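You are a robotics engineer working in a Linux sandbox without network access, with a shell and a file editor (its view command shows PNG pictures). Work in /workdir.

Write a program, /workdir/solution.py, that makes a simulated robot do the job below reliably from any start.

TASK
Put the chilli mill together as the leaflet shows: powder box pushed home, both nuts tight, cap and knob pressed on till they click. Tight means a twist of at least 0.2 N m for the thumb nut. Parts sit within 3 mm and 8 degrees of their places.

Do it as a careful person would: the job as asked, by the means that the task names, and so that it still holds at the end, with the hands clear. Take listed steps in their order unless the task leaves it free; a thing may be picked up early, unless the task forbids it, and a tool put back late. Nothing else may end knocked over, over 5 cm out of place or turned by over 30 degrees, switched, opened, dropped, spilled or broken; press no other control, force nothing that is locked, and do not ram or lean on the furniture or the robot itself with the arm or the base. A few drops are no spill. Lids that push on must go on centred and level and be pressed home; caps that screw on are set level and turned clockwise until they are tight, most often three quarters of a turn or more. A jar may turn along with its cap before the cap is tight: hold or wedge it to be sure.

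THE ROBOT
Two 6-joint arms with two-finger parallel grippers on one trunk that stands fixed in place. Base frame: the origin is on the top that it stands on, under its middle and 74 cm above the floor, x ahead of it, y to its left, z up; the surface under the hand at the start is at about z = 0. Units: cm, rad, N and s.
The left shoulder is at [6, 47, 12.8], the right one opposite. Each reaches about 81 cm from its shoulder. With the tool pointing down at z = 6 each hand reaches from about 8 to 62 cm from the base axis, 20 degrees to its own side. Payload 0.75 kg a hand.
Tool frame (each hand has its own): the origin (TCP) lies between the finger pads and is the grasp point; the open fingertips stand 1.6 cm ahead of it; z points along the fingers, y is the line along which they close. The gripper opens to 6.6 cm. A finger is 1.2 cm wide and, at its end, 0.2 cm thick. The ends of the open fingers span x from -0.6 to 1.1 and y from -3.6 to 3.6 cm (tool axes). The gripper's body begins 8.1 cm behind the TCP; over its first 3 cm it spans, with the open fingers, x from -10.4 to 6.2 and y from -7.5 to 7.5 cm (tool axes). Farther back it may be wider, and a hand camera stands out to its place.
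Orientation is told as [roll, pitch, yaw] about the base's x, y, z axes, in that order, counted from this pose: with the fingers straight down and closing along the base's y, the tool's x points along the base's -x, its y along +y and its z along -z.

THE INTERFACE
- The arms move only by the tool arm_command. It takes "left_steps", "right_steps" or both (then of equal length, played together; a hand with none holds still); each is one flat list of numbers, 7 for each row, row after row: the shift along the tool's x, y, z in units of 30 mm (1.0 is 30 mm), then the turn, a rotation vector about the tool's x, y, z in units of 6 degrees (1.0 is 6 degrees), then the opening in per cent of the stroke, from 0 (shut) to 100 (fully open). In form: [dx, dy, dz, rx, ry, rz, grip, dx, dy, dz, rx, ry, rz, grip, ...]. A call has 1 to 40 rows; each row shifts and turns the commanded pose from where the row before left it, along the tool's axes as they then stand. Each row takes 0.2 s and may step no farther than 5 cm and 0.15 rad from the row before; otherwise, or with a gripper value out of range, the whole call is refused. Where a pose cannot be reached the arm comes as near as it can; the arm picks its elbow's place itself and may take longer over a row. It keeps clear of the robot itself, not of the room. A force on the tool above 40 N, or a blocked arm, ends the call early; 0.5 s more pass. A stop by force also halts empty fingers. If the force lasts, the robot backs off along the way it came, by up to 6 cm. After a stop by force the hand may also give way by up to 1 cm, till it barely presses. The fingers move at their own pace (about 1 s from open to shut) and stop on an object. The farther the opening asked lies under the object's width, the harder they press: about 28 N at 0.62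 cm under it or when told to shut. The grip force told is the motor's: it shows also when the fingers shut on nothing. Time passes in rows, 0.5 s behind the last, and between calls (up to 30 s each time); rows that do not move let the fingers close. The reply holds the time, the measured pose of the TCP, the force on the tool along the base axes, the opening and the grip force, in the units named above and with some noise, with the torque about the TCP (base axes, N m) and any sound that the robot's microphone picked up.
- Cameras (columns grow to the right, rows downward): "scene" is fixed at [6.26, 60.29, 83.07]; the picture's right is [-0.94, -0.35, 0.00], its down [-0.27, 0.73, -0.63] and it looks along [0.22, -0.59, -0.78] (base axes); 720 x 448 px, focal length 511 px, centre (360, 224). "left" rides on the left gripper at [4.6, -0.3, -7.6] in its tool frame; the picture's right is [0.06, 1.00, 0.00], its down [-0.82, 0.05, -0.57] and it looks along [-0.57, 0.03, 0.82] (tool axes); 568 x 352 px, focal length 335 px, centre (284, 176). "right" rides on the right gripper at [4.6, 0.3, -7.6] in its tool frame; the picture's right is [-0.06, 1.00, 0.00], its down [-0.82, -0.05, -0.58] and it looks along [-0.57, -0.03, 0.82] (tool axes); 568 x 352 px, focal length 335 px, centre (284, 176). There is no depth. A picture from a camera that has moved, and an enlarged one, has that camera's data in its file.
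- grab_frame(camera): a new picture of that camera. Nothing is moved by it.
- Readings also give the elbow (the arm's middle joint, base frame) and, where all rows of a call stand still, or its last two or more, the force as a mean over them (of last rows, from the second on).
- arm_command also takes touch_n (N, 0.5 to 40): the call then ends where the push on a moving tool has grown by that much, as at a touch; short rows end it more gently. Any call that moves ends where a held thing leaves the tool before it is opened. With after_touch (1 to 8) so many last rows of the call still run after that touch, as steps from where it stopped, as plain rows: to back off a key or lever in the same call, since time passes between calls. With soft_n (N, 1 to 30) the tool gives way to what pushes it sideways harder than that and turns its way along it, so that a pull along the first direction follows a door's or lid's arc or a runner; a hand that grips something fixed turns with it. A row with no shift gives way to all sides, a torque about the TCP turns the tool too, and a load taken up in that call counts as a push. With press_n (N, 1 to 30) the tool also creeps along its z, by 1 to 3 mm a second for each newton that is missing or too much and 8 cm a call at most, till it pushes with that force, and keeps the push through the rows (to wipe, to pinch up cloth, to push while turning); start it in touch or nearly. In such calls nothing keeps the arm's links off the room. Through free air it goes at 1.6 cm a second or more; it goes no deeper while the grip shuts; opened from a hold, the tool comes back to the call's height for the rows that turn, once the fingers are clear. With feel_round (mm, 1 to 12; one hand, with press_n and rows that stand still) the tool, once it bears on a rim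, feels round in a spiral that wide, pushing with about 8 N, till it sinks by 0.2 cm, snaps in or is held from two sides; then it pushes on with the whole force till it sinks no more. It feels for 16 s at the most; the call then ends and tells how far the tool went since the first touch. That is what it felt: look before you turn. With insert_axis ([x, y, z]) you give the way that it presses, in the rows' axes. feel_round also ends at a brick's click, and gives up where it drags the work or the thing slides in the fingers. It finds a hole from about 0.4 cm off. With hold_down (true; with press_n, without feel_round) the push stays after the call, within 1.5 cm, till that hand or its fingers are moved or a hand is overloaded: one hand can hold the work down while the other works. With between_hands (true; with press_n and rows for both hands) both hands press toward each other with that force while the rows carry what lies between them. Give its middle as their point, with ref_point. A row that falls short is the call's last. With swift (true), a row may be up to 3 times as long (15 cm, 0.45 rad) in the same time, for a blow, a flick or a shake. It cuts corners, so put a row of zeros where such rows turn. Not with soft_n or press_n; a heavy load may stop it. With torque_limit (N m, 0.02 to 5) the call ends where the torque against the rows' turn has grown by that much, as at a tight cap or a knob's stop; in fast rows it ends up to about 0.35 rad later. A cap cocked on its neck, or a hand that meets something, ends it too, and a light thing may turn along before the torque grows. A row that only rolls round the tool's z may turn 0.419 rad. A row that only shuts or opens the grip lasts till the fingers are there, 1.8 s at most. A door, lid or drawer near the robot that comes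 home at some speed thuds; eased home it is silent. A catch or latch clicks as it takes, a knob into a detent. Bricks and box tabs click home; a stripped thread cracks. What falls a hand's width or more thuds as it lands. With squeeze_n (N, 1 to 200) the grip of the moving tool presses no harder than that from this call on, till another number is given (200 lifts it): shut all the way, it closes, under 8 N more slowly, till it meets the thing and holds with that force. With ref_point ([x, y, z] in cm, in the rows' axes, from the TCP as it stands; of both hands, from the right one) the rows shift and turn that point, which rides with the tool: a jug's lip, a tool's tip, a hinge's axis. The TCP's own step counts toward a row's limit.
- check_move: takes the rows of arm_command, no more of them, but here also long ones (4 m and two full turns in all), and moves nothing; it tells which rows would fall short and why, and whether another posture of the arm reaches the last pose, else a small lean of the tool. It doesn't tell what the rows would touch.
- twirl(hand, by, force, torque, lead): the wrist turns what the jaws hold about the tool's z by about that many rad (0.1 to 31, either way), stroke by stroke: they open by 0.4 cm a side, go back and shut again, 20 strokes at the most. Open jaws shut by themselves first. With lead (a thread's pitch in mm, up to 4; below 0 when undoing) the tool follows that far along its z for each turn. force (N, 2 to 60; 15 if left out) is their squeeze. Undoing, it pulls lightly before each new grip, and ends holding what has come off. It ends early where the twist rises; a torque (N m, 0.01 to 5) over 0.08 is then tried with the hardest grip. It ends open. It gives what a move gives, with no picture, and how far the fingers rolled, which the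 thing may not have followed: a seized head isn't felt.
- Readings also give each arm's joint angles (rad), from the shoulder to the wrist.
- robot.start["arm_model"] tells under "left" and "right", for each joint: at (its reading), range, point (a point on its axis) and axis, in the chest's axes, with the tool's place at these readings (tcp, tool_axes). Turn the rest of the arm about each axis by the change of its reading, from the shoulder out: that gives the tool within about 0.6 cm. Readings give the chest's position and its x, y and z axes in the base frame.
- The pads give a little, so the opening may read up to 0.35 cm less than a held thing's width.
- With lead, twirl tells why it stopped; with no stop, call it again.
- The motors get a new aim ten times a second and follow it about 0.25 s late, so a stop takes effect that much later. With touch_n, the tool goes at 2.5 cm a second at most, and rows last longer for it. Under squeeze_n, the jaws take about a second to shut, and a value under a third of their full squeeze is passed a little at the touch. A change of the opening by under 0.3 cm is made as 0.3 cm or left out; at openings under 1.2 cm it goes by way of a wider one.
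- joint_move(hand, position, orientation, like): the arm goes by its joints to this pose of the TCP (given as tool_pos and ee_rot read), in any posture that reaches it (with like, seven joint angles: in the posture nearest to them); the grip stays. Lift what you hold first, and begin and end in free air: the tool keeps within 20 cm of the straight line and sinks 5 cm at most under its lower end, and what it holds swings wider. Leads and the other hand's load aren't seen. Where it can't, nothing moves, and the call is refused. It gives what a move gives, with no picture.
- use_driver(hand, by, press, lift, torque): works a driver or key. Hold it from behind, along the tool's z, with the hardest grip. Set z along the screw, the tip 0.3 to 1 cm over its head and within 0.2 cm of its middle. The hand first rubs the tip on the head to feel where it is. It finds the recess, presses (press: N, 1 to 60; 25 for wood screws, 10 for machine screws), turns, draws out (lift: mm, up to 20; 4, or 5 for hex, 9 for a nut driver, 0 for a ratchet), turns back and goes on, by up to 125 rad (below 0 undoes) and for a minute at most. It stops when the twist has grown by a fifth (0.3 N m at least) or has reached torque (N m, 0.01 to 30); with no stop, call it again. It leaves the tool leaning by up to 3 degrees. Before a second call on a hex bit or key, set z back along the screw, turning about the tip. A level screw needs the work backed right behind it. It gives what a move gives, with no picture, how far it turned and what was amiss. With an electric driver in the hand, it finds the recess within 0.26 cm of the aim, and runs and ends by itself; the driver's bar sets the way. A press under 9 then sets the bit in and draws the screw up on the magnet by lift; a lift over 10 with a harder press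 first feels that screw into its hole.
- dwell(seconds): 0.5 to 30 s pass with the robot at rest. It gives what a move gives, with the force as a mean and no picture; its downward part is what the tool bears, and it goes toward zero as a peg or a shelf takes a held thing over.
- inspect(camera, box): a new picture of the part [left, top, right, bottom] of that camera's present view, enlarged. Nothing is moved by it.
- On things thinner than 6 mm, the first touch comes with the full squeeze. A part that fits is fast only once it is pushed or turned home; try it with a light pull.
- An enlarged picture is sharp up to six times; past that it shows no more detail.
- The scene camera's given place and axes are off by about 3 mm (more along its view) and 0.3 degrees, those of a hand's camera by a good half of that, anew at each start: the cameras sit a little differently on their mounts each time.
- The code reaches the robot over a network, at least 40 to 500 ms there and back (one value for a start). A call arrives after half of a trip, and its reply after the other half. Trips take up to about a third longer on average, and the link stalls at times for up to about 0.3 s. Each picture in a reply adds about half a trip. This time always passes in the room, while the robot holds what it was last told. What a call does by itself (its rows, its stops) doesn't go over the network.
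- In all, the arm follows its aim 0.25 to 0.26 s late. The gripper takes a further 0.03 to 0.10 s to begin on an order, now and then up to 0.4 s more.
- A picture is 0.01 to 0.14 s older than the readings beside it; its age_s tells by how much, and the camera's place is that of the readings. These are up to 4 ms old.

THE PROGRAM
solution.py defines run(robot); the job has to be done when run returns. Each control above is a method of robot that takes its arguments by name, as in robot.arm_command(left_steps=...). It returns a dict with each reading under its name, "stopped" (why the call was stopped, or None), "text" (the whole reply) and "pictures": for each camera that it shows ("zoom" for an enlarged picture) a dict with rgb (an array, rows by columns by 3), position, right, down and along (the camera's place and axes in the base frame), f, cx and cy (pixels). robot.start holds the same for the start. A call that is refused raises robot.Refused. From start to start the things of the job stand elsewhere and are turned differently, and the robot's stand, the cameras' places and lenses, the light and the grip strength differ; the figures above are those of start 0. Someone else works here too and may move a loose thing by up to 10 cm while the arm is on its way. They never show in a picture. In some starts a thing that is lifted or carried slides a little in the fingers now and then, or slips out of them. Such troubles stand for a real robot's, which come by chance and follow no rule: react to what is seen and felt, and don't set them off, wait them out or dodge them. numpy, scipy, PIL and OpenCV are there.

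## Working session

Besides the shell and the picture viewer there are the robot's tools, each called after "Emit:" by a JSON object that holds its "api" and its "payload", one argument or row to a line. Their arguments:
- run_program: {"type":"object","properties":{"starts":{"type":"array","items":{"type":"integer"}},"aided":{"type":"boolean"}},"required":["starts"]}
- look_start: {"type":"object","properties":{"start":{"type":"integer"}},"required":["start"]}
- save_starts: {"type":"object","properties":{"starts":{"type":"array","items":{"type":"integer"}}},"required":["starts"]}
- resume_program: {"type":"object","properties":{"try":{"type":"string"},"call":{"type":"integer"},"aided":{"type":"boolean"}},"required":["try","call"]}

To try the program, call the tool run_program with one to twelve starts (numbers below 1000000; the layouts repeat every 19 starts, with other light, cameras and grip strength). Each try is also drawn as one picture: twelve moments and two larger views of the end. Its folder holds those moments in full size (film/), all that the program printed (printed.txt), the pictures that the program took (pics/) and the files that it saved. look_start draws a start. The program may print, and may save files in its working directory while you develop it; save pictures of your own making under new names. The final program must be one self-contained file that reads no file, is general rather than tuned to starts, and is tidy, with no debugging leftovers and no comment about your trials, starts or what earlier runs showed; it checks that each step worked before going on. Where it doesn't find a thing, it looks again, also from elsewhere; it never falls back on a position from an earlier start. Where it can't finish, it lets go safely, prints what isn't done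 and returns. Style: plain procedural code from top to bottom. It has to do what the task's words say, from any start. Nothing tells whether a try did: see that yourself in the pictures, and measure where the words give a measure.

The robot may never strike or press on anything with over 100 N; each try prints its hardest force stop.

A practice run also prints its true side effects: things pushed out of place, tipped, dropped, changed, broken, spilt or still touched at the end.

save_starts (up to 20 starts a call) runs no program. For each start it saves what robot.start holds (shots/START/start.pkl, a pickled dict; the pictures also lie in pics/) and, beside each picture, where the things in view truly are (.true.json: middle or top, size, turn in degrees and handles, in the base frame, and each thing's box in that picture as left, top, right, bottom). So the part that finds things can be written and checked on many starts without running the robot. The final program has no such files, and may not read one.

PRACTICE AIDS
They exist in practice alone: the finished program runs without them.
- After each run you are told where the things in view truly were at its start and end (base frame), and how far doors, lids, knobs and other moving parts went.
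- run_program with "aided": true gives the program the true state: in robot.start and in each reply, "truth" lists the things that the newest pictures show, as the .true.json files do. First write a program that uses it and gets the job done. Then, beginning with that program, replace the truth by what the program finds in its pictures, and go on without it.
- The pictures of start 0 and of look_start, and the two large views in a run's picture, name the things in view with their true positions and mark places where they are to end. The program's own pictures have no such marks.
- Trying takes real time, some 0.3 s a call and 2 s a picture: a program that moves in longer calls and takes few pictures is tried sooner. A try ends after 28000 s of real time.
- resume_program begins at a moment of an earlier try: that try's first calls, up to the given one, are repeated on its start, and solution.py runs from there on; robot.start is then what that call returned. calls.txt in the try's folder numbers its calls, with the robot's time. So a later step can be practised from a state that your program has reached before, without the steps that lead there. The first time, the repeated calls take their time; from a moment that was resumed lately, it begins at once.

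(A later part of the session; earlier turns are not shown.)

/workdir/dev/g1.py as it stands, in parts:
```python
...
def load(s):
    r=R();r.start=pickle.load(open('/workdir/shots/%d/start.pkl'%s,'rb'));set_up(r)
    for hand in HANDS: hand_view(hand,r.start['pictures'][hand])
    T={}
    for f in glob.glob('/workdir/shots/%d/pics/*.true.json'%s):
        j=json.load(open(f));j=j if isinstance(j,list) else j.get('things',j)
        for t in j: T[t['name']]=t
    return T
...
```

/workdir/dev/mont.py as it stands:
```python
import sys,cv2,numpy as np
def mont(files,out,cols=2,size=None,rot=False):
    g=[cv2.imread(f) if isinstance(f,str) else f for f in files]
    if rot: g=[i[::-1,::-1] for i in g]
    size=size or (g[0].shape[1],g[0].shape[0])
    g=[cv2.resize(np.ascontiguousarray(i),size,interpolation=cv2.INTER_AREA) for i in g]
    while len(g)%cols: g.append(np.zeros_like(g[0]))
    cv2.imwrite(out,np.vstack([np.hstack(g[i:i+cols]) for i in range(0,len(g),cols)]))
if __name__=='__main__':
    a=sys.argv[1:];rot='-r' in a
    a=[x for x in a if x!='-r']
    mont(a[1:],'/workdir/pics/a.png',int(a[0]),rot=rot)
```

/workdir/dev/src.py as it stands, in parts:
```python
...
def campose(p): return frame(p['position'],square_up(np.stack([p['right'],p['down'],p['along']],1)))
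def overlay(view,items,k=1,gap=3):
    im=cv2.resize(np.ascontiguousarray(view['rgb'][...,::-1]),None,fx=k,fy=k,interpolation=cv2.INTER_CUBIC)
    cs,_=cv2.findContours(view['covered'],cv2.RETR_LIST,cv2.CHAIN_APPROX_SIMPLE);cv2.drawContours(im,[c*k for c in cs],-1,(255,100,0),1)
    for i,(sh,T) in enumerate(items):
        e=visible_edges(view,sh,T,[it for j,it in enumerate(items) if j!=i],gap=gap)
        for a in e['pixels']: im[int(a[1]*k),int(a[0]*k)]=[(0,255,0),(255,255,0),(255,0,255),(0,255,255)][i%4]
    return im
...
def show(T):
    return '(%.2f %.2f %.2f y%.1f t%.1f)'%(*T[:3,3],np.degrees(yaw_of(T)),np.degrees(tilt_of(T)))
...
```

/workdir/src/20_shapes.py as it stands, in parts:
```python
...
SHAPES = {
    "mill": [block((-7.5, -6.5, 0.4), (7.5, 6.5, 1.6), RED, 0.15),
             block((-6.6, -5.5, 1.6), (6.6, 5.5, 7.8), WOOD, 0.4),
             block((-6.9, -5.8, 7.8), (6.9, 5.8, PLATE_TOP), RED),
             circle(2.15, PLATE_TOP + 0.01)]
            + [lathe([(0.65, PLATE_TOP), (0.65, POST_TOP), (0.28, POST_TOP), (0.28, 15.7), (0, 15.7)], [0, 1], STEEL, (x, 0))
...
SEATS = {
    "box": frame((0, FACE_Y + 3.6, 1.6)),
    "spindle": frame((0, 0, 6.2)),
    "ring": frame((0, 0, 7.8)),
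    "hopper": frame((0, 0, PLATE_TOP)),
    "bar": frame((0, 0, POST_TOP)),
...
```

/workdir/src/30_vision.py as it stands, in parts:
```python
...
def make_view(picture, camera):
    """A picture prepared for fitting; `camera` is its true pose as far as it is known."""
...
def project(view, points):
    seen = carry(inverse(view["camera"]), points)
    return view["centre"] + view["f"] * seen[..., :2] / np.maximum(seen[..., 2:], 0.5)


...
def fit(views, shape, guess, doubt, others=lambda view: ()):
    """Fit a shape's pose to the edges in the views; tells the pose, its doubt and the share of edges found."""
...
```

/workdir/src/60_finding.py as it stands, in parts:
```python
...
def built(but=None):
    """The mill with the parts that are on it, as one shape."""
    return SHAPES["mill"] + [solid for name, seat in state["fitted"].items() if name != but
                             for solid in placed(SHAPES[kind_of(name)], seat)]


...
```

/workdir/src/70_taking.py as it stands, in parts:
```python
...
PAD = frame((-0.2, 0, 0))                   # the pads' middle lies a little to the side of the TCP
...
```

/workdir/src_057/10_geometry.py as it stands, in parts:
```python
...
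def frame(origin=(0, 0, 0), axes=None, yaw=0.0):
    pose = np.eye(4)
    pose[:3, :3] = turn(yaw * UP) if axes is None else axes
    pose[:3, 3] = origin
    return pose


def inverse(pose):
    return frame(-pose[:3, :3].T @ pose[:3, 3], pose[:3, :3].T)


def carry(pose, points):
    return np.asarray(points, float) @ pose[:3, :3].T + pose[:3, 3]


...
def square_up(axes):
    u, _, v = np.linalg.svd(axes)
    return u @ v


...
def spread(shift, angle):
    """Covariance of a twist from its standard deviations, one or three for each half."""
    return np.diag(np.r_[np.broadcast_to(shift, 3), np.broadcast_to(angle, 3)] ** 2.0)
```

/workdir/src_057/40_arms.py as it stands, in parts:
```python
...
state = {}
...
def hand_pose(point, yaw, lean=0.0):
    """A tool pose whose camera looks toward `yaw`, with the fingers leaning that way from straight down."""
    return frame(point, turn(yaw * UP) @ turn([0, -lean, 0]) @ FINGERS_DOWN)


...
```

View /workdir/pics/a.png

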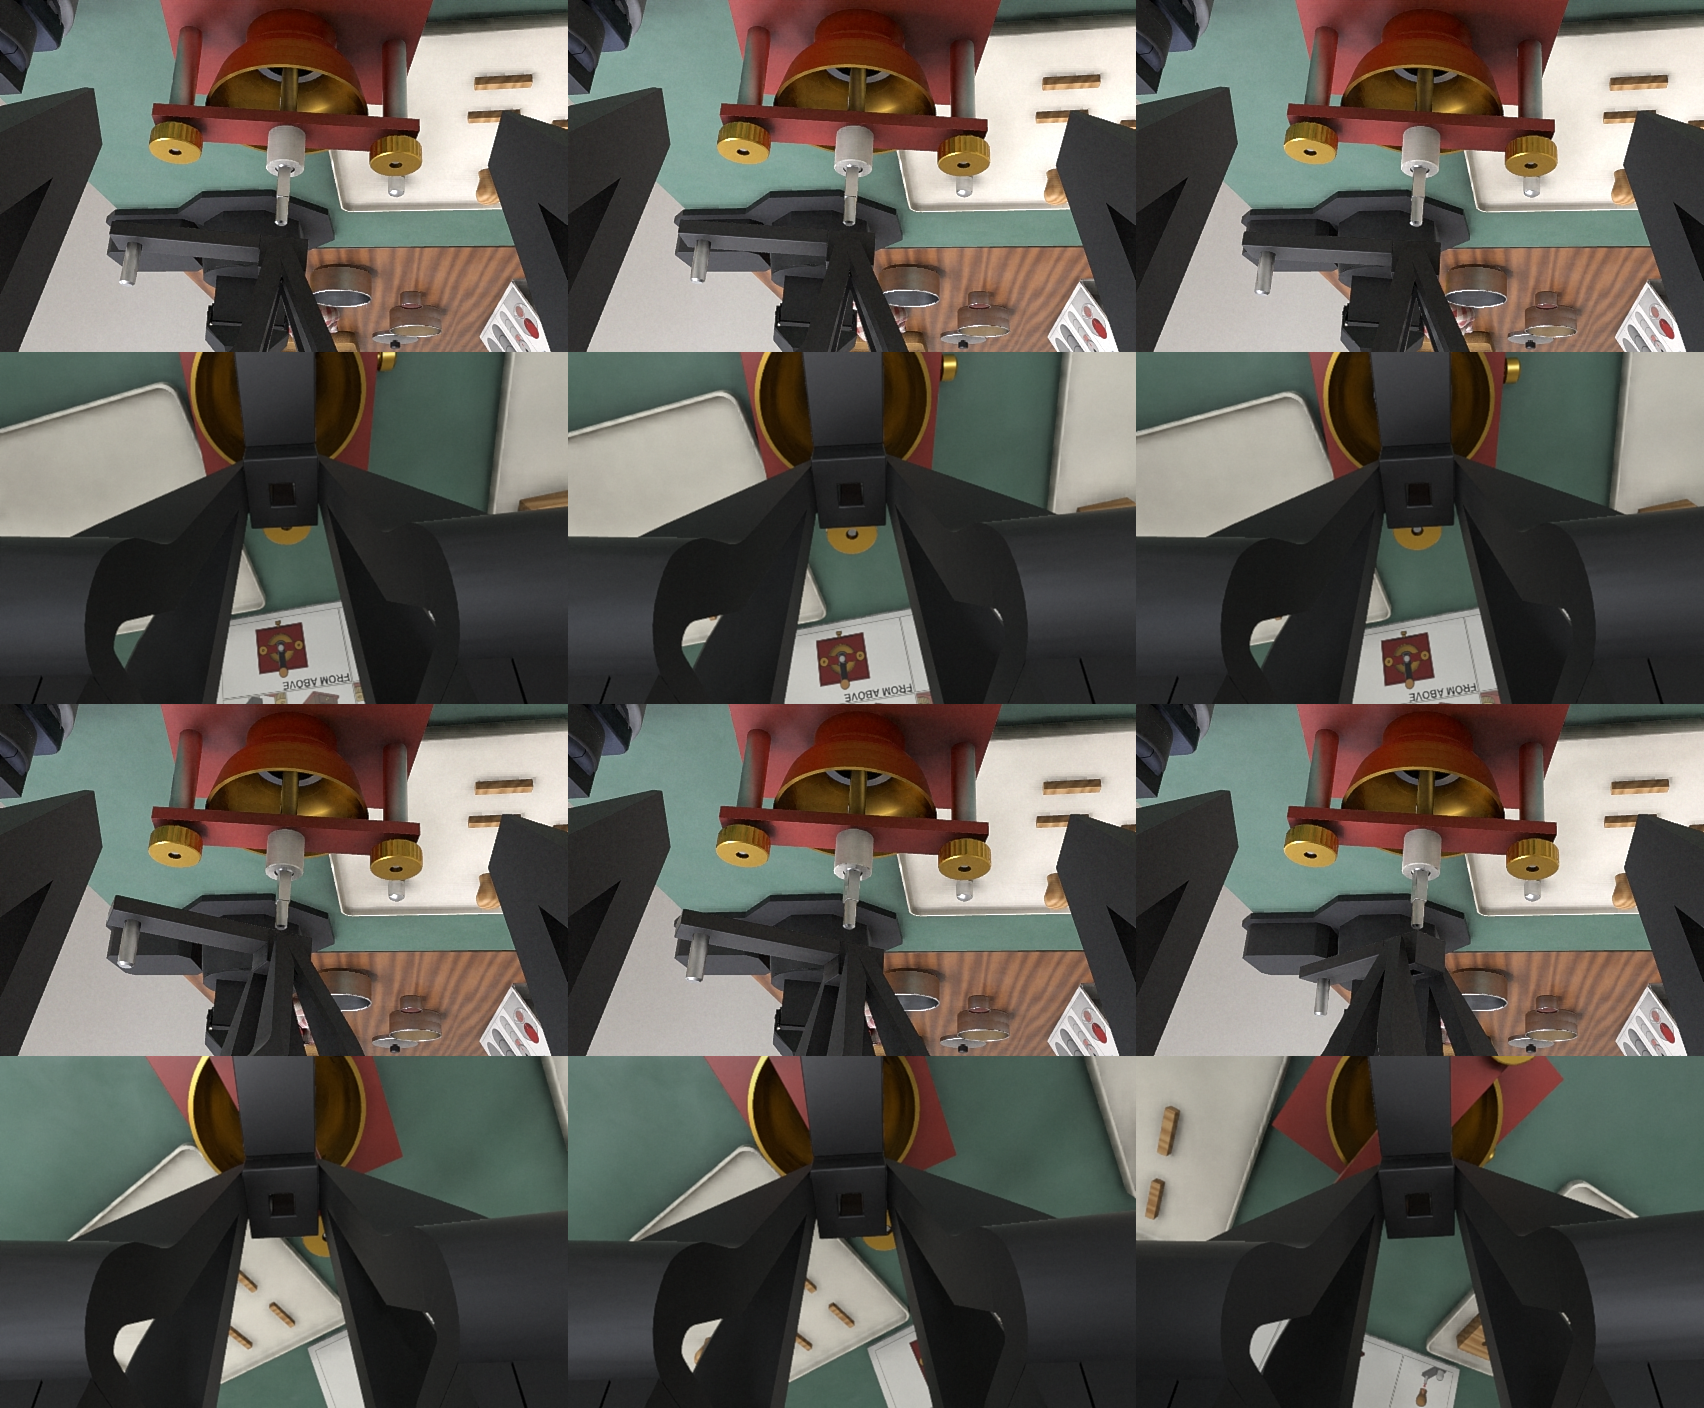

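```bash
cd /workdir/runs/057_start103/pics; cat > /workdir/dev/c1.py <<'E'
import cv2,numpy as np,glob,sys
sys.path.insert(0,'/workdir/dev')
from mont import mont
ns=[742,745,766,771,793,798,818,822,839,843,861,865,884,888,906,909,928,933,951,954,1022,1026,1046,1050,1070,1073,1089,1092,1113,1118]
ims=[]
for n in ns:
    im=cv2.imread('%d_zoom.png'%n)[120:250,255:315][::-1,::-1]
    im=cv2.resize(np.ascontiguousarray(im),None,fx=3,fy=3,interpolation=cv2.INTER_CUBIC)
    cv2.putText(im,str(n),(3,380),0,.7,(0,0,255),2);ims.append(im)
mont(ims,'/workdir/pics/a.png',10)
E
python3 /workdir/dev/c1.py; awk '$1>=735 && $1<=1150 {printf "%s:%s%s ", $1, $2, substr($4,1,1)}' ../calls.txt | fold -w 220; ls | grep png | awk -F_ '$1>=1119' | sort -n| tr '\n' ' '
```

```text
735:966.5a 736:968.3a 737:969.3a 738:969.4i 739:970.0g 740:972.2a 741:973.0a 742:973.9a 743:974.0i 744:974.6g 745:976.2a 746:977.1a 747:978.3a 748:979.4a 749:983.2a 750:987.0a 751:987.9a 752:988.7a 753:989.9a 754:990.9a 
755:994.8a 756:998.6a 757:1002.4a 758:1006.3a 759:1007.9a 760:1009.5a 761:1011.2a 762:1011.3i 763:1011.8g 764:1014.5a 765:1015.4a 766:1015.5i 767:1016.0g 768:1017.8a 769:1018.7a 770:1019.9a 771:1020.7a 772:1021.5a 773:10
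22.4a 774:1023.6a 775:1024.6a 776:1028.5a 777:1032.3a 778:1036.1a 779:1040.0a 780:1041.6a 781:1043.5a 782:1044.5a 783:1044.6i 784:1045.2g 785:1048.5a 786:1049.3a 787:1049.5i 788:1049.9g 789:1051.7a 790:1052.6a 791:1053.8
a 792:1054.6a 793:1055.5a 794:1056.3a 795:1057.5a 796:1058.6a 797:1062.4a 798:1066.2a 799:1070.1a 800:1073.9a 801:1075.5a 802:1077.4a 803:1079.0a 804:1079.1i 805:1079.7g 806:1082.0a 807:1082.8a 808:1083.0i 809:1083.5g 81
0:1085.3a 811:1086.2a 812:1087.3a 813:1088.5a 814:1089.5a 815:1090.4a 816:1091.2a 817:1092.0a 818:1093.3a 819:1094.3a 820:1098.1a 821:1102.0a 822:1105.8a 823:1109.7a 824:1111.3a 825:1112.9a 826:1113.9a 827:1114.0i 828:11
14.6g 829:1116.8a 830:1117.7a 831:1117.8i 832:1118.3g 833:1120.2a 834:1121.0a 835:1122.2a 836:1123.1a 837:1123.9a 838:1124.7a 839:1126.0a 840:1127.0a 841:1130.8a 842:1134.7a 843:1138.5a 844:1142.3a 845:1144.0a 846:1145.8
a 847:1146.8a 848:1146.9i 849:1147.5g 850:1150.3a 851:1150.4i 852:1150.9g 853:1152.7a 854:1153.5a 855:1154.3a 856:1155.5a 857:1156.6a 858:1157.4a 859:1158.2a 860:1159.4a 861:1160.4a 862:1164.3a 863:1168.1a 864:1172.0a 86
5:1175.8a 866:1177.4a 867:1179.3a 868:1180.9a 869:1181.0i 870:1181.5g 871:1185.0a 872:1185.8a 873:1186.6a 874:1186.7i 875:1187.3g 876:1189.1a 877:1189.9a 878:1191.1a 879:1192.2a 880:1193.0a 881:1193.8a 882:1194.7a 883:11
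95.9a 884:1196.9a 885:1200.8a 886:1204.6a 887:1208.4a 888:1212.3a 889:1213.9a 890:1215.8a 891:1216.8a 892:1216.9i 893:1217.4g 894:1219.8a 895:1220.0i 896:1220.5g 897:1222.3a 898:1223.1a 899:1223.9a 900:1225.2a 901:1226.2
a 902:1230.0a 903:1233.9a 904:1237.7a 905:1238.5a 906:1239.4a 907:1240.3a 908:1241.5a 909:1242.5a 910:1246.4a 911:1250.2a 912:1254.1a 913:1257.9a 914:1259.5a 915:1261.4a 916:1262.4a 917:1264.0a 918:1265.0a 919:1265.9a 92
0:1270.9a 921:1271.7a 922:1272.6a 923:1273.4a 924:1274.2a 925:1275.0a 926:1275.9a 927:1276.7a 928:1277.5a 929:1279.2a 930:1280.2a 931:1282.0a 932:1282.8a 933:1286.1a 934:1286.2g 935:1289.7a 936:1289.8g 937:1290.0i 938:12
94.6a 939:1294.7g 940:1294.9i 941:1299.1a 942:1299.2g 943:1300.5a 944:1300.6g 945:1302.0a 946:1302.9a 947:1303.8a 948:1304.6a 949:1305.4a 950:1306.2a 951:1307.0a 952:1307.9a 953:1308.7a 954:1309.5a 955:1310.8a 956:1312.6
a 957:1316.2a 958:1318.3a 959:1318.4g 960:1319.6a 961:1319.7i 962:1320.4g 963:1322.2a 964:1323.1a 965:1323.2i 966:1323.7g 967:1325.5a 968:1326.3a 969:1327.5a 970:1328.6a 971:1329.4a 972:1330.2a 973:1331.1a 974:1331.9a 97
5:1333.1a 976:1334.2a 977:1338.0a 978:1341.8a 979:1345.7a 980:1349.5a 981:1351.1a 982:1353.0a 983:1353.8a 984:1354.6a 985:1354.7i 986:1355.1g 987:1356.6a 988:1357.4a 989:1357.5i 990:1357.9g 991:1359.4a 992:1360.2a 993:13
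61.4a 994:1362.4a 995:1366.3a 996:1367.1a 997:1367.9a 998:1368.9a 999:1370.1a 1000:1371.1a 1001:1375.0a 1002:1378.8a 1003:1382.6a 1004:1386.5a 1005:1388.1a 1006:1389.9a 1007:1391.0a 1008:1391.1i 1009:1391.5g 1010:1393.5a
 1011:1393.6i 1012:1394.0g 1013:1395.5a 1014:1396.3a 1015:1397.1a 1016:1398.3a 1017:1399.2a 1018:1400.0a 1019:1401.2a 1020:1402.2a 1021:1406.1a 1022:1409.9a 1023:1413.8a 1024:1417.6a 1025:1419.2a 1026:1420.9a 1027:1421.0
i 1028:1421.5g 1029:1424.3a 1030:1424.4i 1031:1425.0g 1032:1426.7a 1033:1427.6a 1034:1428.5a 1035:1429.7a 1036:1430.8a 1037:1434.6a 1038:1438.5a 1039:1442.3a 1040:1443.1a 1041:1444.3a 1042:1445.4a 1043:1449.2a 1044:1453.
0a 1045:1456.9a 1046:1460.7a 1047:1462.3a 1048:1464.2a 1049:1465.8a 1050:1465.9i 1051:1466.4g 1052:1469.7a 1053:1470.5a 1054:1471.3a 1055:1471.4i 1056:1472.0g 1057:1473.8a 1058:1474.6a 1059:1475.8a 1060:1476.7a 1061:1477
.5a 1062:1478.7a 1063:1479.7a 1064:1483.6a 1065:1487.4a 1066:1491.3a 1067:1495.1a 1068:1496.2a 1069:1497.2a 1070:1497.3i 1071:1497.9g 1072:1500.5a 1073:1501.5a 1074:1503.4a 1075:1504.2a 1076:1504.3i 1077:1504.8g 1078:150
5.9i 1079:1506.4g 1080:1508.5a 1081:1509.3a 1082:1510.2a 1083:1511.0a 1084:1511.8a 1085:1513.8a 1086:1515.5a 1087:1516.5a 1088:1518.1a 1089:1518.3i 1090:1518.8g 1091:1522.9a 1092:1523.1g 1093:1526.7a 1094:1526.8g 1095:15
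28.0a 1096:1528.1g 1097:1530.7a 1098:1531.5a 1099:1532.3a 1100:1533.2a 1101:1534.0a 1102:1534.8a 1103:1536.3a 1104:1538.1a 1105:1541.7a 1106:1543.6a 1107:1543.7g 1108:1544.8a 1109:1545.0i 1110:1545.5g 1111:1547.1a 1112:1
547.9a 1113:1548.0i 1114:1548.5g 1115:1550.1a 1116:1551.0a 1117:1551.8a 1118:1553.0a 1119:1554.0a 1120:1555.1a 1121:1555.2i 1122:1555.8g 1123:1558.2a 1124:1559.2a 1125:1561.1a 1126:1561.2i 1127:1561.7g 1128:1563.3a 1129:
1564.5a 1130:1565.3a 1131:1566.2a 1132:1567.0a 1133:1568.0a 1134:1569.1a 1135:1570.1a 1136:1571.1a 1137:1572.1a 1138:1573.2a 1139:1574.2a 1140:1575.2a 1141:1576.2a 1142:1577.3a 1143:1578.3a 1144:1579.3a 1145:1580.3a 1146
:1581.4a 1147:1583.0a 1148:1584.8a 1149:1585.9a 1150:1587.5a 1119_right.png 1133_zoom.png 1134_right.png 1139_zoom.png 1140_right.png 1141_zoom.png 1142_right.png 1152_zoom.png 1153_right.png 1155_right.png 1157_right.png 1159_right.png 1171_right.png 1173_zoom.png 1174_right.png 1177_zoom.png 1178_right.png 1185_zoom.png 1186_right.png 1190_zoom.png 1191_right.png 1215_zoom.png 1216_right.png 1217_zoom.png 1218_right.png 1220_right.png 1222_right.png 1224_right.png 1236_right.png 1238_zoom.png 1239_right.png 1245_zoom.png 1246_right.png 1252_zoom.png 1253_right.png 1257_zoom.png 1258_right.png 1261_right.png 1263_right.png 1273_zoom.png 1274_right.png 1275_zoom.png 1276_right.png 1277_zoom.png 1278_right.png 
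```

View /workdir/pics/a.png

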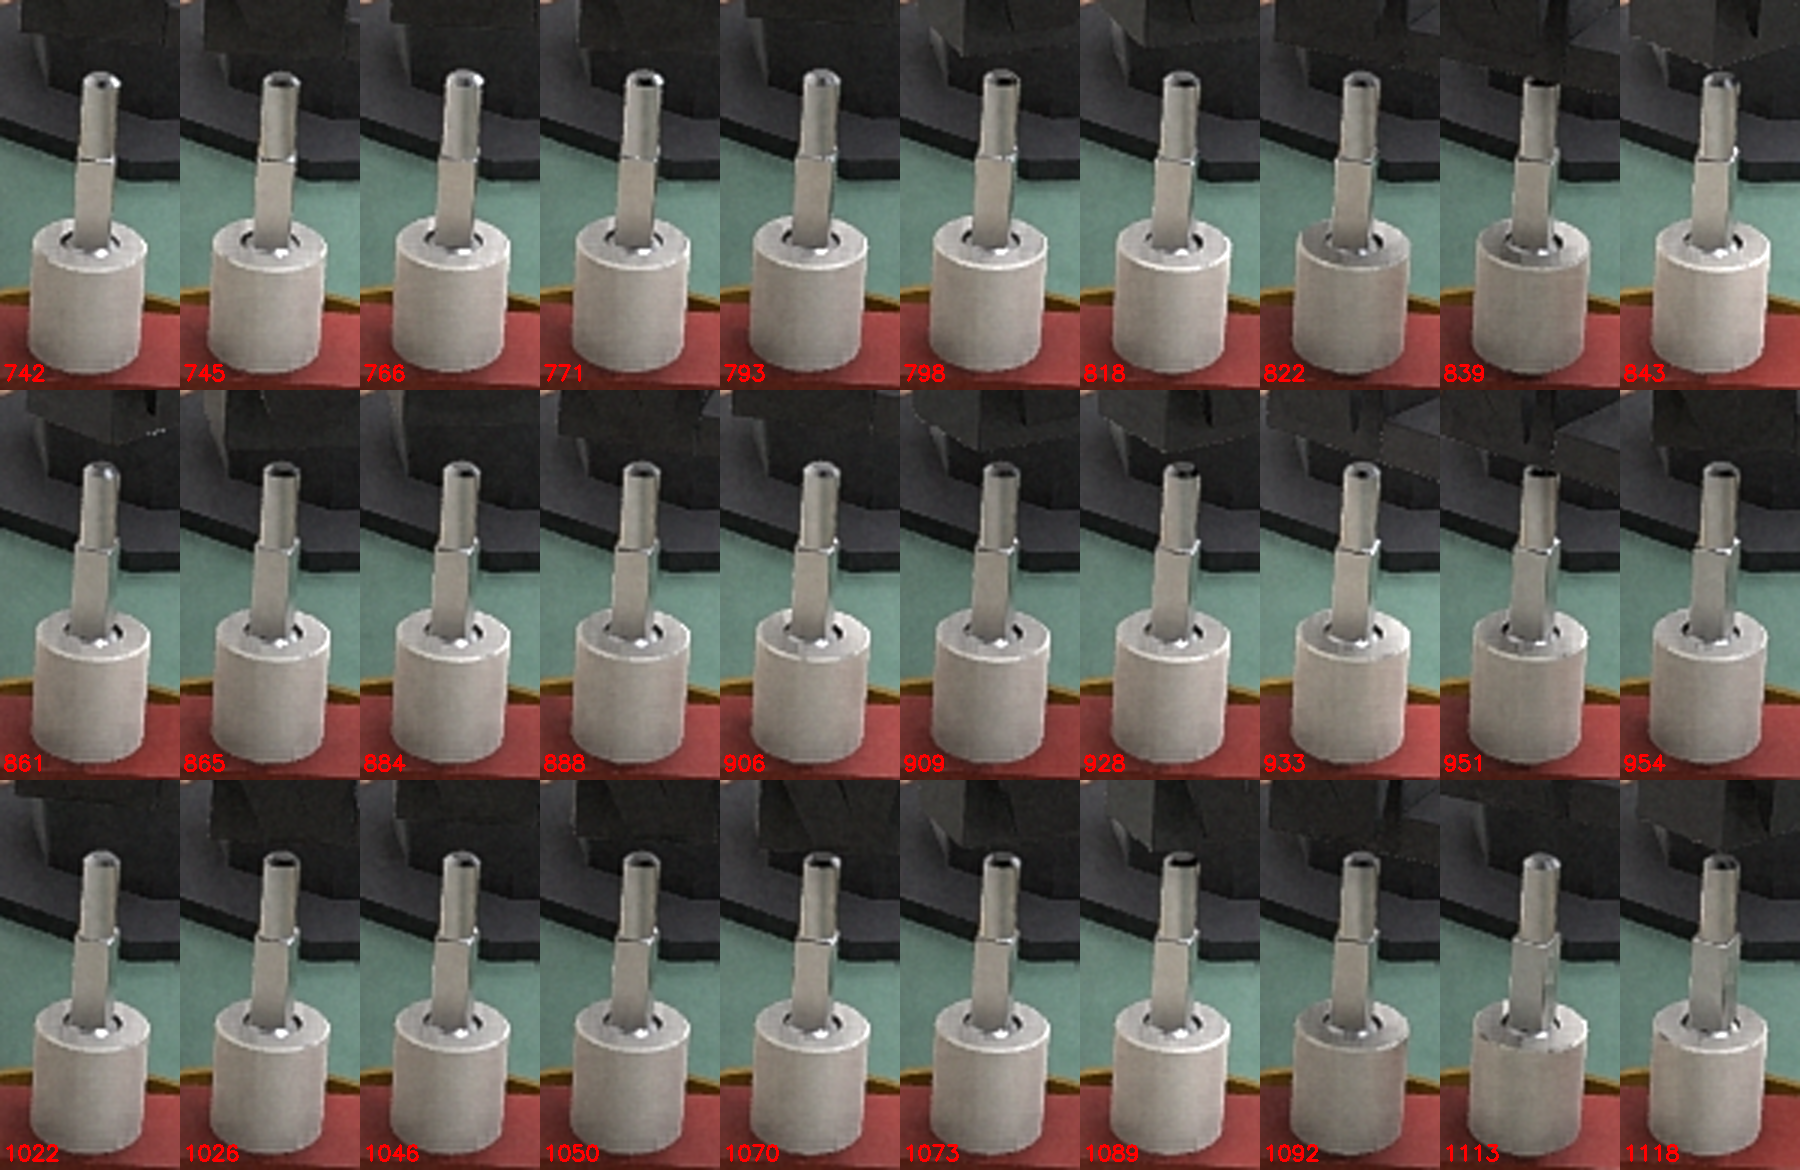

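```bash
cd /workdir; cat dev/src.py; cat runs/057_start103/pics/742_zoom.json; cat runs/057_start103/pics/743_right.json; cat dev/ov.py; cat dev/sum.sh; ls runs/056_start45 | head -5; grep -h -A12 "grasp crank 2.0 True" runs/056_start4[025]/log.txt | cut -c1-230
```

```text
import glob,pickle,sys
for _f in sorted(glob.glob('/workdir/src/*.py')): exec(compile(open(_f).read(),_f,'exec'))
np.set_printoptions(precision=2,suppress=True,linewidth=200)
np.seterr(all='ignore')
from mont import mont
def campose(p): return frame(p['position'],square_up(np.stack([p['right'],p['down'],p['along']],1)))
def overlay(view,items,k=1,gap=3):
    im=cv2.resize(np.ascontiguousarray(view['rgb'][...,::-1]),None,fx=k,fy=k,interpolation=cv2.INTER_CUBIC)
    cs,_=cv2.findContours(view['covered'],cv2.RETR_LIST,cv2.CHAIN_APPROX_SIMPLE);cv2.drawContours(im,[c*k for c in cs],-1,(255,100,0),1)
    for i,(sh,T) in enumerate(items):
        e=visible_edges(view,sh,T,[it for j,it in enumerate(items) if j!=i],gap=gap)
        for a in e['pixels']: im[int(a[1]*k),int(a[0]*k)]=[(0,255,0),(255,255,0),(255,0,255),(0,255,255)][i%4]
    return im
def lv(run,n):
    import glob
    d=sorted(glob.glob('/workdir/runs/%s*'%run),key=len)[0]
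    k,p,T,held,fitted,M,w=pickle.load(open('%s/v%04d.pkl'%(d,n),'rb'))
    v=make_view(p,k['camera']);v.update(k,truth=T,held=held,fitted=fitted,mill=M,width=w);return v
def show(T):
    return '(%.2f %.2f %.2f y%.1f t%.1f)'%(*T[:3,3],np.degrees(yaw_of(T)),np.degrees(tilt_of(T)))
def refine(make,p0,vp,doubt,rounds=4,prior=.15):
    """fit shape parameters p (dict) over views [(view,pose,others)]"""
    p=dict(p0);keys=list(p);vp=[list(x) for x in vp]
    for r in range(rounds):
        N=np.eye(len(keys))/prior**2;b=-N@np.array([p[k]-p0[k] for k in keys]);sh=make(p);shares=[]
        for x in vp:
            v,P=x[0],x[1];oth=x[2] if len(x)>2 else ()
            f=fit([v],sh,P,doubt,lambda v:oth);P=x[1]=f['pose'];shares.append(f['share'])
            e=visible_edges(v,sh,P,oth,gap=3);miss,cl=snap(v,e,5 if r<2 else 3)
            A=np.einsum('ni,nij->nj',e['normals'],pixel_motion(v,e['points'],P[:3,3]));B=[]
            near=carry(inverse(P),v['camera'][:3,3]);loc=carry(inverse(P),e['points'])
            from scipy.spatial import cKDTree
            def cloud(s): 
                q=[edges_of(so,near,.01) for so in s if so['weight']>0];return np.vstack([a for a,_ in q]),np.vstack([a for _,a in q])
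            for k in keys:
                c,t=cloud(make({**p,k:p[k]+.02}));i=cKDTree(c).query(loc)[1];d=c[i]-loc;d-=t[i]*(d*t[i]).sum(1)[:,None]
                B.append(((project(v,carry(P,loc+d))-e['pixels'])*e['normals']).sum(1)/.02)
            B=np.array(B).T;w=e['weights']*cl/(1+(miss/(2.5 if r<2 else 1))**2)**2
            H=np.linalg.inv(A.T@(w[:,None]*A)+np.linalg.inv(doubt));AB=A.T@(w[:,None]*B)
            N+=B.T@(w[:,None]*B)-AB.T@H@AB;b+=B.T@(w*miss)-AB.T@H@(A.T@(w*miss))
        d=np.linalg.solve(N,b)
        for k,x in zip(keys,d): p[k]+=x
    sd=np.sqrt(np.diag(np.linalg.inv(N)))
    print(' '.join('%s=%.3f(%.3f)'%(k,p[k],s) for k,s in zip(keys,sd)),np.array(shares))
    return p,vp
{"position": [24.42, 25.61, 31.04], "right": [0.9833, -0.1676, -0.07], "down": [0.0105, -0.3321, 0.9432], "along": [-0.1814, -0.9282, -0.3248], "f": 603.1, "cx": 294.9, "cy": 232.3, "age_s": 0.055}{"position": [14.79, 0.28, 29.87], "right": [0.2255, 0.9742, -0.0122], "down": [0.7792, -0.1728, 0.6024], "along": [0.5847, -0.1453, -0.7981], "f": 335.1, "cx": 284.0, "cy": 176.0, "age_s": 0.041}import sys,glob,os
from mont import mont
# ov.py [run] n1 n2 ... : montage of overlays
a=sys.argv[1:];d=sorted(glob.glob('/workdir/runs/*'))[-1]
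if a and '_' in a[0]: d='/workdir/runs/'+a.pop(0)
fs=[d+'/o%04d.jpg'%int(x) for x in a] if a else sorted(glob.glob(d+'/o*.jpg'))[-9:]
print([os.path.basename(f) for f in fs]);mont(fs,'/workdir/pics/a.png',3 if len(fs)>4 else 2,rot=True)
#!/bin/bash
# sum.sh RUN : troubles of each try
cd /workdir; for d in $(ls -dv runs/$1_*); do echo "$d $(tail -1 $d/printed.txt | cut -c1-120) [$(tail -1 $d/log.txt | cut -c1-10)]"; grep -E "TROUBLE|Traceback|Error|AGAIN|LIFTOFF|start_box False|grasp .* (False|None)|  ! |squeeze" $d/log.txt | grep -v -E "force changed by as much|'heard: snap'\]" | sed 's/arm_command //; s/; cp is now.*//' | cut -c1-${2:-130} | head -${3:-14}; done
calls.txt
film
film.png
log.txt
o0000.jpg
 634   973   grasp crank 2.0 True shut 1.97 short -0.02
 640   981   gauge crank (0.12 -0.20 20.40 y-180.0 t0.2) -> 0.73/180 (0.10 -0.27 20.58 y179.9 t0.2) 0.77/191 (0.11 -0.28 20.60 y179.8 t0.5) REL [-3.39 -0.32] y-180 t0 z[20.5, 23.2] l0.56/274 r0.58/107
 642   985   mill l 0.57 281 s2.1 [-0.07 -0.24 -0.06] (18.77 -1.37 -0.06 y173.0 t0.2) ([18.4, -1.0, 7.9], 173.0)
 643   985   gauge crank (0.13 -0.02 20.37 y179.8 t0.1) -> 0.70/173 (0.11 -0.04 20.38 y179.7 t0.3) 0.71/178 (0.12 -0.05 20.39 y179.6 t0.6) REL [-3.32 -0.01] y-180 t0 z[20.2, 23.0] l0.56/275 r0.59/111
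 647   992   enter 3.00 True in 4 calls (-0.05 -0.01 19.11 y179.9 t0.2) [4.1, 13.5, 2.9] 1.97
 651   996   enter 1.60 True in 4 calls (0.05 -0.03 17.84 y179.9 t0.2) [5.5, 13.3, 3.4] 1.97
 653   999   lowered (0.03 0.02 16.63 y-180.0 t0.3) [3.8, 10.8, 2.4] 1.97
 654   999   mill l 0.56 230 s2.1 [-0.05 -0.25 -0.07] (18.79 -1.38 -0.07 y173.1 t0.1) ([18.4, -1.0, 7.9], 173.0)
 655   999   gauge crank (0.03 0.02 16.63 y-180.0 t0.3) -> 0.76/171 (-0.02 -0.01 16.61 y179.9 t0.8) 0.75/168 (-0.01 -0.02 16.64 y179.8 t1.2) REL [-3.44  0.08] y-180 t0 z[16.5, 19.2] l0.56/229 r0.58/102
 660  1008   mill l 0.47 230 s2.2 [-0.06 -0.25 -0.07] (18.78 -1.39 -0.07 y173.1 t0.1) ([18.4, -1.0, 7.9], 173.0)
 661  1008   meas crank (0.00 0.00 16.60 y180.0 t0.0) -> 0.72/192 (-0.16 0.10 16.60 y180.0 t3.7) REL [-3.63  0.06] y-180 t4 z[16.0, 19.3] l0.46/227 r0.41/134
 661  1008   meas crank (0.00 0.00 16.60 y180.0 t0.0) -> 0.71/190 (-0.16 0.10 16.61 y179.9 t3.8) REL [-3.63  0.06] y-180 t4 z[16.0, 19.3] l0.46/227 r0.41/134
 662  1008   mill l 0.55 314 s2.2 [-0.06 -0.25 -0.07] (18.79 -1.38 -0.07 y173.2 t0.2) ([18.4, -1.0, 7.9], 173.0)
--
 661   874   grasp crank 2.0 True shut 1.96 short 0.06
 667   880   gauge crank (0.11 -0.23 20.45 y0.1 t0.4) -> 0.44/85 (0.10 -0.20 20.53 y-0.0 t0.3) 0.46/90 (0.12 -0.17 20.60 y-0.2 t3.9) REL [ 3.48 -0.15] y0 t1 z[20.5, 23.3] l0.74/369 r0.75/80
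 670   883   gauge crank (-0.06 -0.03 20.26 y-0.2 t0.3) -> 0.53/103 (-0.06 -0.04 20.33 y-0.2 t0.6) 0.54/103 (-0.06 -0.01 20.34 y-0.5 t1.7) REL [3.32 0.02] y0 t1 z[20.2, 23.0] l0.74/366 r0.76/87
 673   887   enter 3.00 True in 3 calls (0.00 -0.01 19.33 y-0.2 t0.2) [3.5, 13.5, 3.2] 1.96
 677   891   enter 1.60 True in 4 calls (-0.04 -0.04 17.86 y0.1 t0.1) [4.0, 13.7, 3.1] 1.96
 679   894   lowered (0.01 -0.00 16.63 y0.1 t0.2) [0.8, 7.3, -0.2] 1.96
 681   894   gauge crank (0.01 -0.00 16.63 y0.1 t0.2) -> 0.61/106 (-0.01 -0.01 16.61 y0.2 t0.4) 0.62/105 (-0.01 0.02 16.59 y-0.0 t1.4) REL [3.32 0.02] y0 t1 z[16.5, 19.4] l0.72/301 r0.73/134
 687   900   meas crank (0.00 0.00 16.60 y0.0 t0.0) -> 0.61/115 (0.05 0.01 16.61 y-0.6 t2.9) REL [3.52 0.07] y0 t3 z[16.1, 19.3] l0.64/319 r0.56/184
 687   900   meas crank (0.00 0.00 16.60 y0.0 t0.0) -> 0.61/115 (0.05 -0.01 16.65 y0.1 t3.6) REL [3.52 0.07] y0 t3 z[16.1, 19.3] l0.64/319 r0.56/184
 689   900   meas crank (0.05 0.01 16.61 y-0.6 t2.9) -> 0.62/117 (0.05 0.01 16.64 y-0.3 t3.3) REL [3.52 0.07] y0 t3 z[16.1, 19.3] l0.69/396 r0.70/221
 700   915   meas crank (-0.01 0.05 16.64 y90.0 t3.3) -> 0.55/94 (-0.02 0.12 16.65 y89.8 t2.6) REL [-0.    3.64] y90 t3 z[16.1, 19.3] l0.69/378 r0.70/252
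 700   915 == crank REL [-0.    3.64] y90 t3 z[16.1, 19.3]
 700   915 SAVED crank
--
 624   825   grasp crank 2.0 True shut 1.95 short -0.07
 630   833   gauge crank (-0.10 -0.17 20.56 y179.9 t0.4) -> 0.69/166 (-0.09 -0.16 20.57 y179.5 t1.0) 0.67/161 (-0.10 -0.15 20.55 y179.3 t1.4) REL [-3.47 -0.08] y-180 t1 z[20.4, 23.4] l0.64/314 r0.69/128
 633   835   gauge crank (-0.08 -0.09 20.17 y180.0 t0.6) -> 0.69/165 (-0.06 -0.10 20.13 y179.8 t0.5) 0.68/162 (-0.07 -0.08 20.12 y179.8 t1.0) REL [-3.49  0.01] y-180 t1 z[20.0, 22.8] l0.65/319 r0.75/134
 638   845   enter 3.00 True in 5 calls (-0.02 0.10 19.17 y-179.9 t0.5) [2.0, 4.6, -0.4] 1.95
 642   848   enter 1.60 True in 4 calls (-0.03 -0.02 17.84 y180.0 t0.6) [2.4, 9.3, 3.2] 1.95
 644   851   lowered (-0.02 0.00 16.61 y-180.0 t0.6) [2.8, 9.0, 4.6] 1.95
 646   851   gauge crank (-0.02 0.00 16.61 y-180.0 t0.6) -> 0.75/165 (-0.02 0.04 16.56 y-179.8 t0.6) 0.72/169 (-0.01 0.02 16.59 y-179.9 t1.6) REL [-3.42  0.13] y-179 t1 z[16.5, 19.2] l0.63/263 r0.67/110
 651   857   meas crank (0.00 0.00 16.60 y180.0 t0.0) -> 0.65/175 (-0.08 -0.04 16.62 y179.4 t3.3) REL [-3.61  0.09] y-180 t3 z[16.1, 19.3] l0.56/277 r0.54/178
 651   857   meas crank (0.00 0.00 16.60 y180.0 t0.0) -> 0.67/178 (-0.06 -0.05 16.65 y179.3 t3.6) REL [-3.61  0.09] y-180 t3 z[16.1, 19.3] l0.56/277 r0.54/178
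 653   857   meas crank (-0.08 -0.04 16.62 y179.4 t3.3) -> 0.66/178 (-0.07 -0.03 16.64 y179.5 t3.5) REL [-3.61  0.09] y-180 t3 z[16.1, 19.3] l0.59/339 r0.74/275
 665   878   meas crank (-0.03 0.07 16.64 y90.0 t3.5) -> 0.54/84 (-0.04 0.14 16.62 y90.7 t2.7) REL [-0.13  3.67] y91 t3 z[16.1, 19.3] l0.60/323 r0.70/244
 665   878 == crank REL [-0.13  3.67] y91 t3 z[16.1, 19.3]
 665   878 SAVED crank
```

```bash
cd /workdir/dev; cat > c2.py <<'E'
from src import *
import json
D='/workdir/runs/057_start103/pics/'
def ld(name):
    p=json.load(open(D+name+'.json'));p['rgb']=cv2.imread(D+name+'.png')[...,::-1].copy()
    v=make_view(p,campose(p));v['white']=np.zeros(3);return v
state.update(fitted={k:SEATS[k] for k in list(SEATS)[:8]})
B=built()
def blank(v,own,width):
    m=frame([4.6,.3 if own else -.3,-7.6],square_up(np.array([[-.06,1,0],[-.82,-.05,-.58],[-.57,-.03,.82]]).T))
    T=v['camera']@inverse(m)
    if own:
      for side in (-1,1):
        edge=side*(width/2-.15)
        o=[(1.15,edge,1.55),(-.25,edge,1.5),(-1.6,edge,-4.8),(-1.6,edge+12*side,-4.8),(-.5,edge+12*side,.4)]
        cv2.fillPoly(v['covered'],[project(v,carry(T,o)).round().astype(np.int32)],1)
    return T
if __name__=='__main__':
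    v=ld('742_zoom')
    best=None
    for x in (17,19,21):
      for y in (-3,-1,1):
        for yaw in (170,180):
            f=fit([v],B,frame((x,y,0),yaw=np.radians(yaw)),spread(1.2,.06))
            if best is None or f['share']>best['share']: best=f
    print(show(best['pose']),best['share']);pickle.dump(best['pose'],open('m103.pkl','wb'))
    cv2.imwrite('/workdir/pics/a.png',overlay(v,[(B,best['pose'])],2)[::-1,::-1])
E
python3 c2.py
```

```text
(17.89 -2.14 1.67 y169.0 t2.8) 0.6922814824124829
```

View /workdir/pics/a.png

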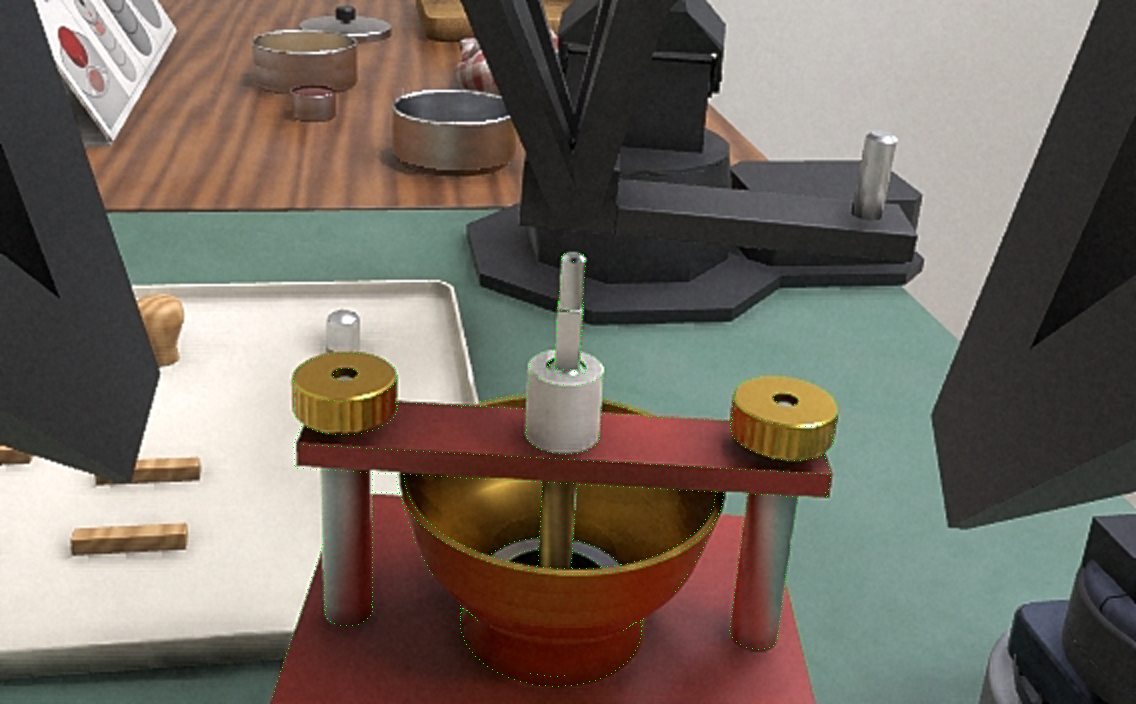

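```bash
cd /workdir/dev; cat > c3.py <<'E'
from c2 import *
M=pickle.load(open('m103.pkl','rb'))
ims=[]
MR=None
for n,spin in ((742,0),(745,0),(766,0),(771,0),(865,0),(888,0),(954,0),(1022,0),(1026,0),(1050,0),(1070,0)):
    v=ld('%d_zoom'%n);w=ld('%d_right'%(n+1));T=blank(w,True,1.96)
    f=fit([v],B,M,spread(.3,.02));v['camera']=inverse(f['pose'])@v['camera']
    held=T@inverse(hand_pose((0,0,2.2),np.pi)@PAD)
    held2=T@inverse(hand_pose((0,0,2.2),0)@PAD)
    g=fit([w],B,MR if MR is not None else frame((18.5,-1.,0),yaw=np.radians(170)),spread(.3,.02) if MR is not None else spread(1.,.05),lambda _:[(SHAPES['crank'],held)])
    MR=g['pose'];w['camera']=inverse(MR)@w['camera'];held=inverse(MR)@held
    r=fit([v,w],SHAPES['crank'],held,spread(.4,.06),lambda _:[(B,np.eye(4))])
    r1=fit([v],SHAPES['crank'],r['pose'],spread(.2,.04),lambda _:[(B,np.eye(4))])
    P=r['pose'];Q=r1['pose']
    print(n,'%.2f %.2f'%(f['share'],g['share']),show(held),'->',show(P),'%.2f'%r['share'],np.degrees(P[:2,2]),'| left alone',show(Q),np.degrees(Q[:2,2]),'%.2f'%r1['share'])
    if n in(745,771,1026): ims+=[overlay(v,[(B,np.eye(4)),(SHAPES['crank'],P)],2)[::-1,::-1][:500,300:1100],overlay(w,[(B,np.eye(4)),(SHAPES['crank'],P)],2)[:500,200:1000]]
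mont(ims,'/workdir/pics/a.png',2)
E
python3 c3.py
```

```text
742 0.68 0.70 (-0.01 -0.23 20.53 y-0.5 t0.7) -> (-0.20 -0.20 20.63 y-1.2 t2.0) 0.47 [ 1.94 -0.31] | left alone (-0.27 -0.41 20.09 y0.2 t3.7) [3.19 1.87] 0.40
745 0.68 0.74 (0.17 -0.13 20.26 y0.3 t1.7) -> (-0.07 -0.05 20.27 y-1.3 t0.3) 0.36 [ 0.26 -0.14] | left alone (-0.13 -0.32 19.63 y-1.6 t0.5) [ 0.24 -0.47] 0.35
766 0.70 0.70 (0.08 -0.20 20.74 y0.7 t2.6) -> (-0.14 -0.18 20.79 y0.3 t0.6) 0.47 [0.36 0.5 ] | left alone (-0.14 -0.36 20.16 y1.1 t1.2) [0.42 1.13] 0.38
771 0.70 0.70 (0.19 -0.19 20.26 y0.6 t3.1) -> (0.00 -0.16 20.36 y-0.1 t0.7) 0.47 [0.13 0.69] | left alone (0.01 -0.35 19.76 y0.7 t2.5) [0.42 2.46] 0.39
865 0.66 0.74 (0.11 -0.07 20.15 y11.6 t2.9) -> (0.02 -0.07 20.33 y11.7 t4.1) 0.39 [-4.09  0.39] | left alone (-0.06 0.04 20.70 y10.6 t2.6) [-2.27  1.16] 0.31
888 0.66 0.77 (0.26 -0.26 20.30 y-11.4 t1.6) -> (0.03 -0.17 20.32 y-12.2 t0.3) 0.40 [ 0.29 -0.01] | left alone (-0.11 -0.06 20.29 y-11.8 t0.6) [0.58 0.02] 0.43
954 0.66 0.73 (0.18 -0.18 20.14 y-0.2 t3.1) -> (-0.03 -0.14 20.24 y-0.6 t1.4) 0.47 [-0.04  1.42] | left alone (-0.07 -0.36 19.63 y0.7 t1.2) [0.56 1.03] 0.41
1022 0.66 0.66 (-0.04 -0.13 20.58 y-0.6 t0.4) -> (-0.34 -0.09 20.82 y-1.1 t2.1) 0.47 [ 1.98 -0.53] | left alone (-0.41 -0.34 20.24 y0.2 t2.9) [2.65 1.06] 0.42
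1026 0.67 0.76 (0.34 -0.18 19.99 y0.6 t1.7) -> (-0.05 -0.16 20.11 y0.6 t1.4) 0.41 [-0.12  1.38] | left alone (-0.10 -0.33 19.54 y1.0 t1.3) [0.58 1.14] 0.40
1050 0.66 0.76 (0.39 -0.14 20.01 y0.6 t1.7) -> (0.02 -0.11 20.15 y0.5 t0.9) 0.43 [-0.18  0.85] | left alone (-0.03 -0.29 19.56 y0.9 t0.6) [0.47 0.44] 0.38
1070 0.67 0.65 (0.34 -0.26 19.83 y0.5 t2.4) -> (0.03 -0.22 20.08 y-0.1 t0.5) 0.51 [-0.53 -0.12] | left alone (0.03 -0.42 19.44 y0.8 t3.1) [-0.3   3.09] 0.46
```

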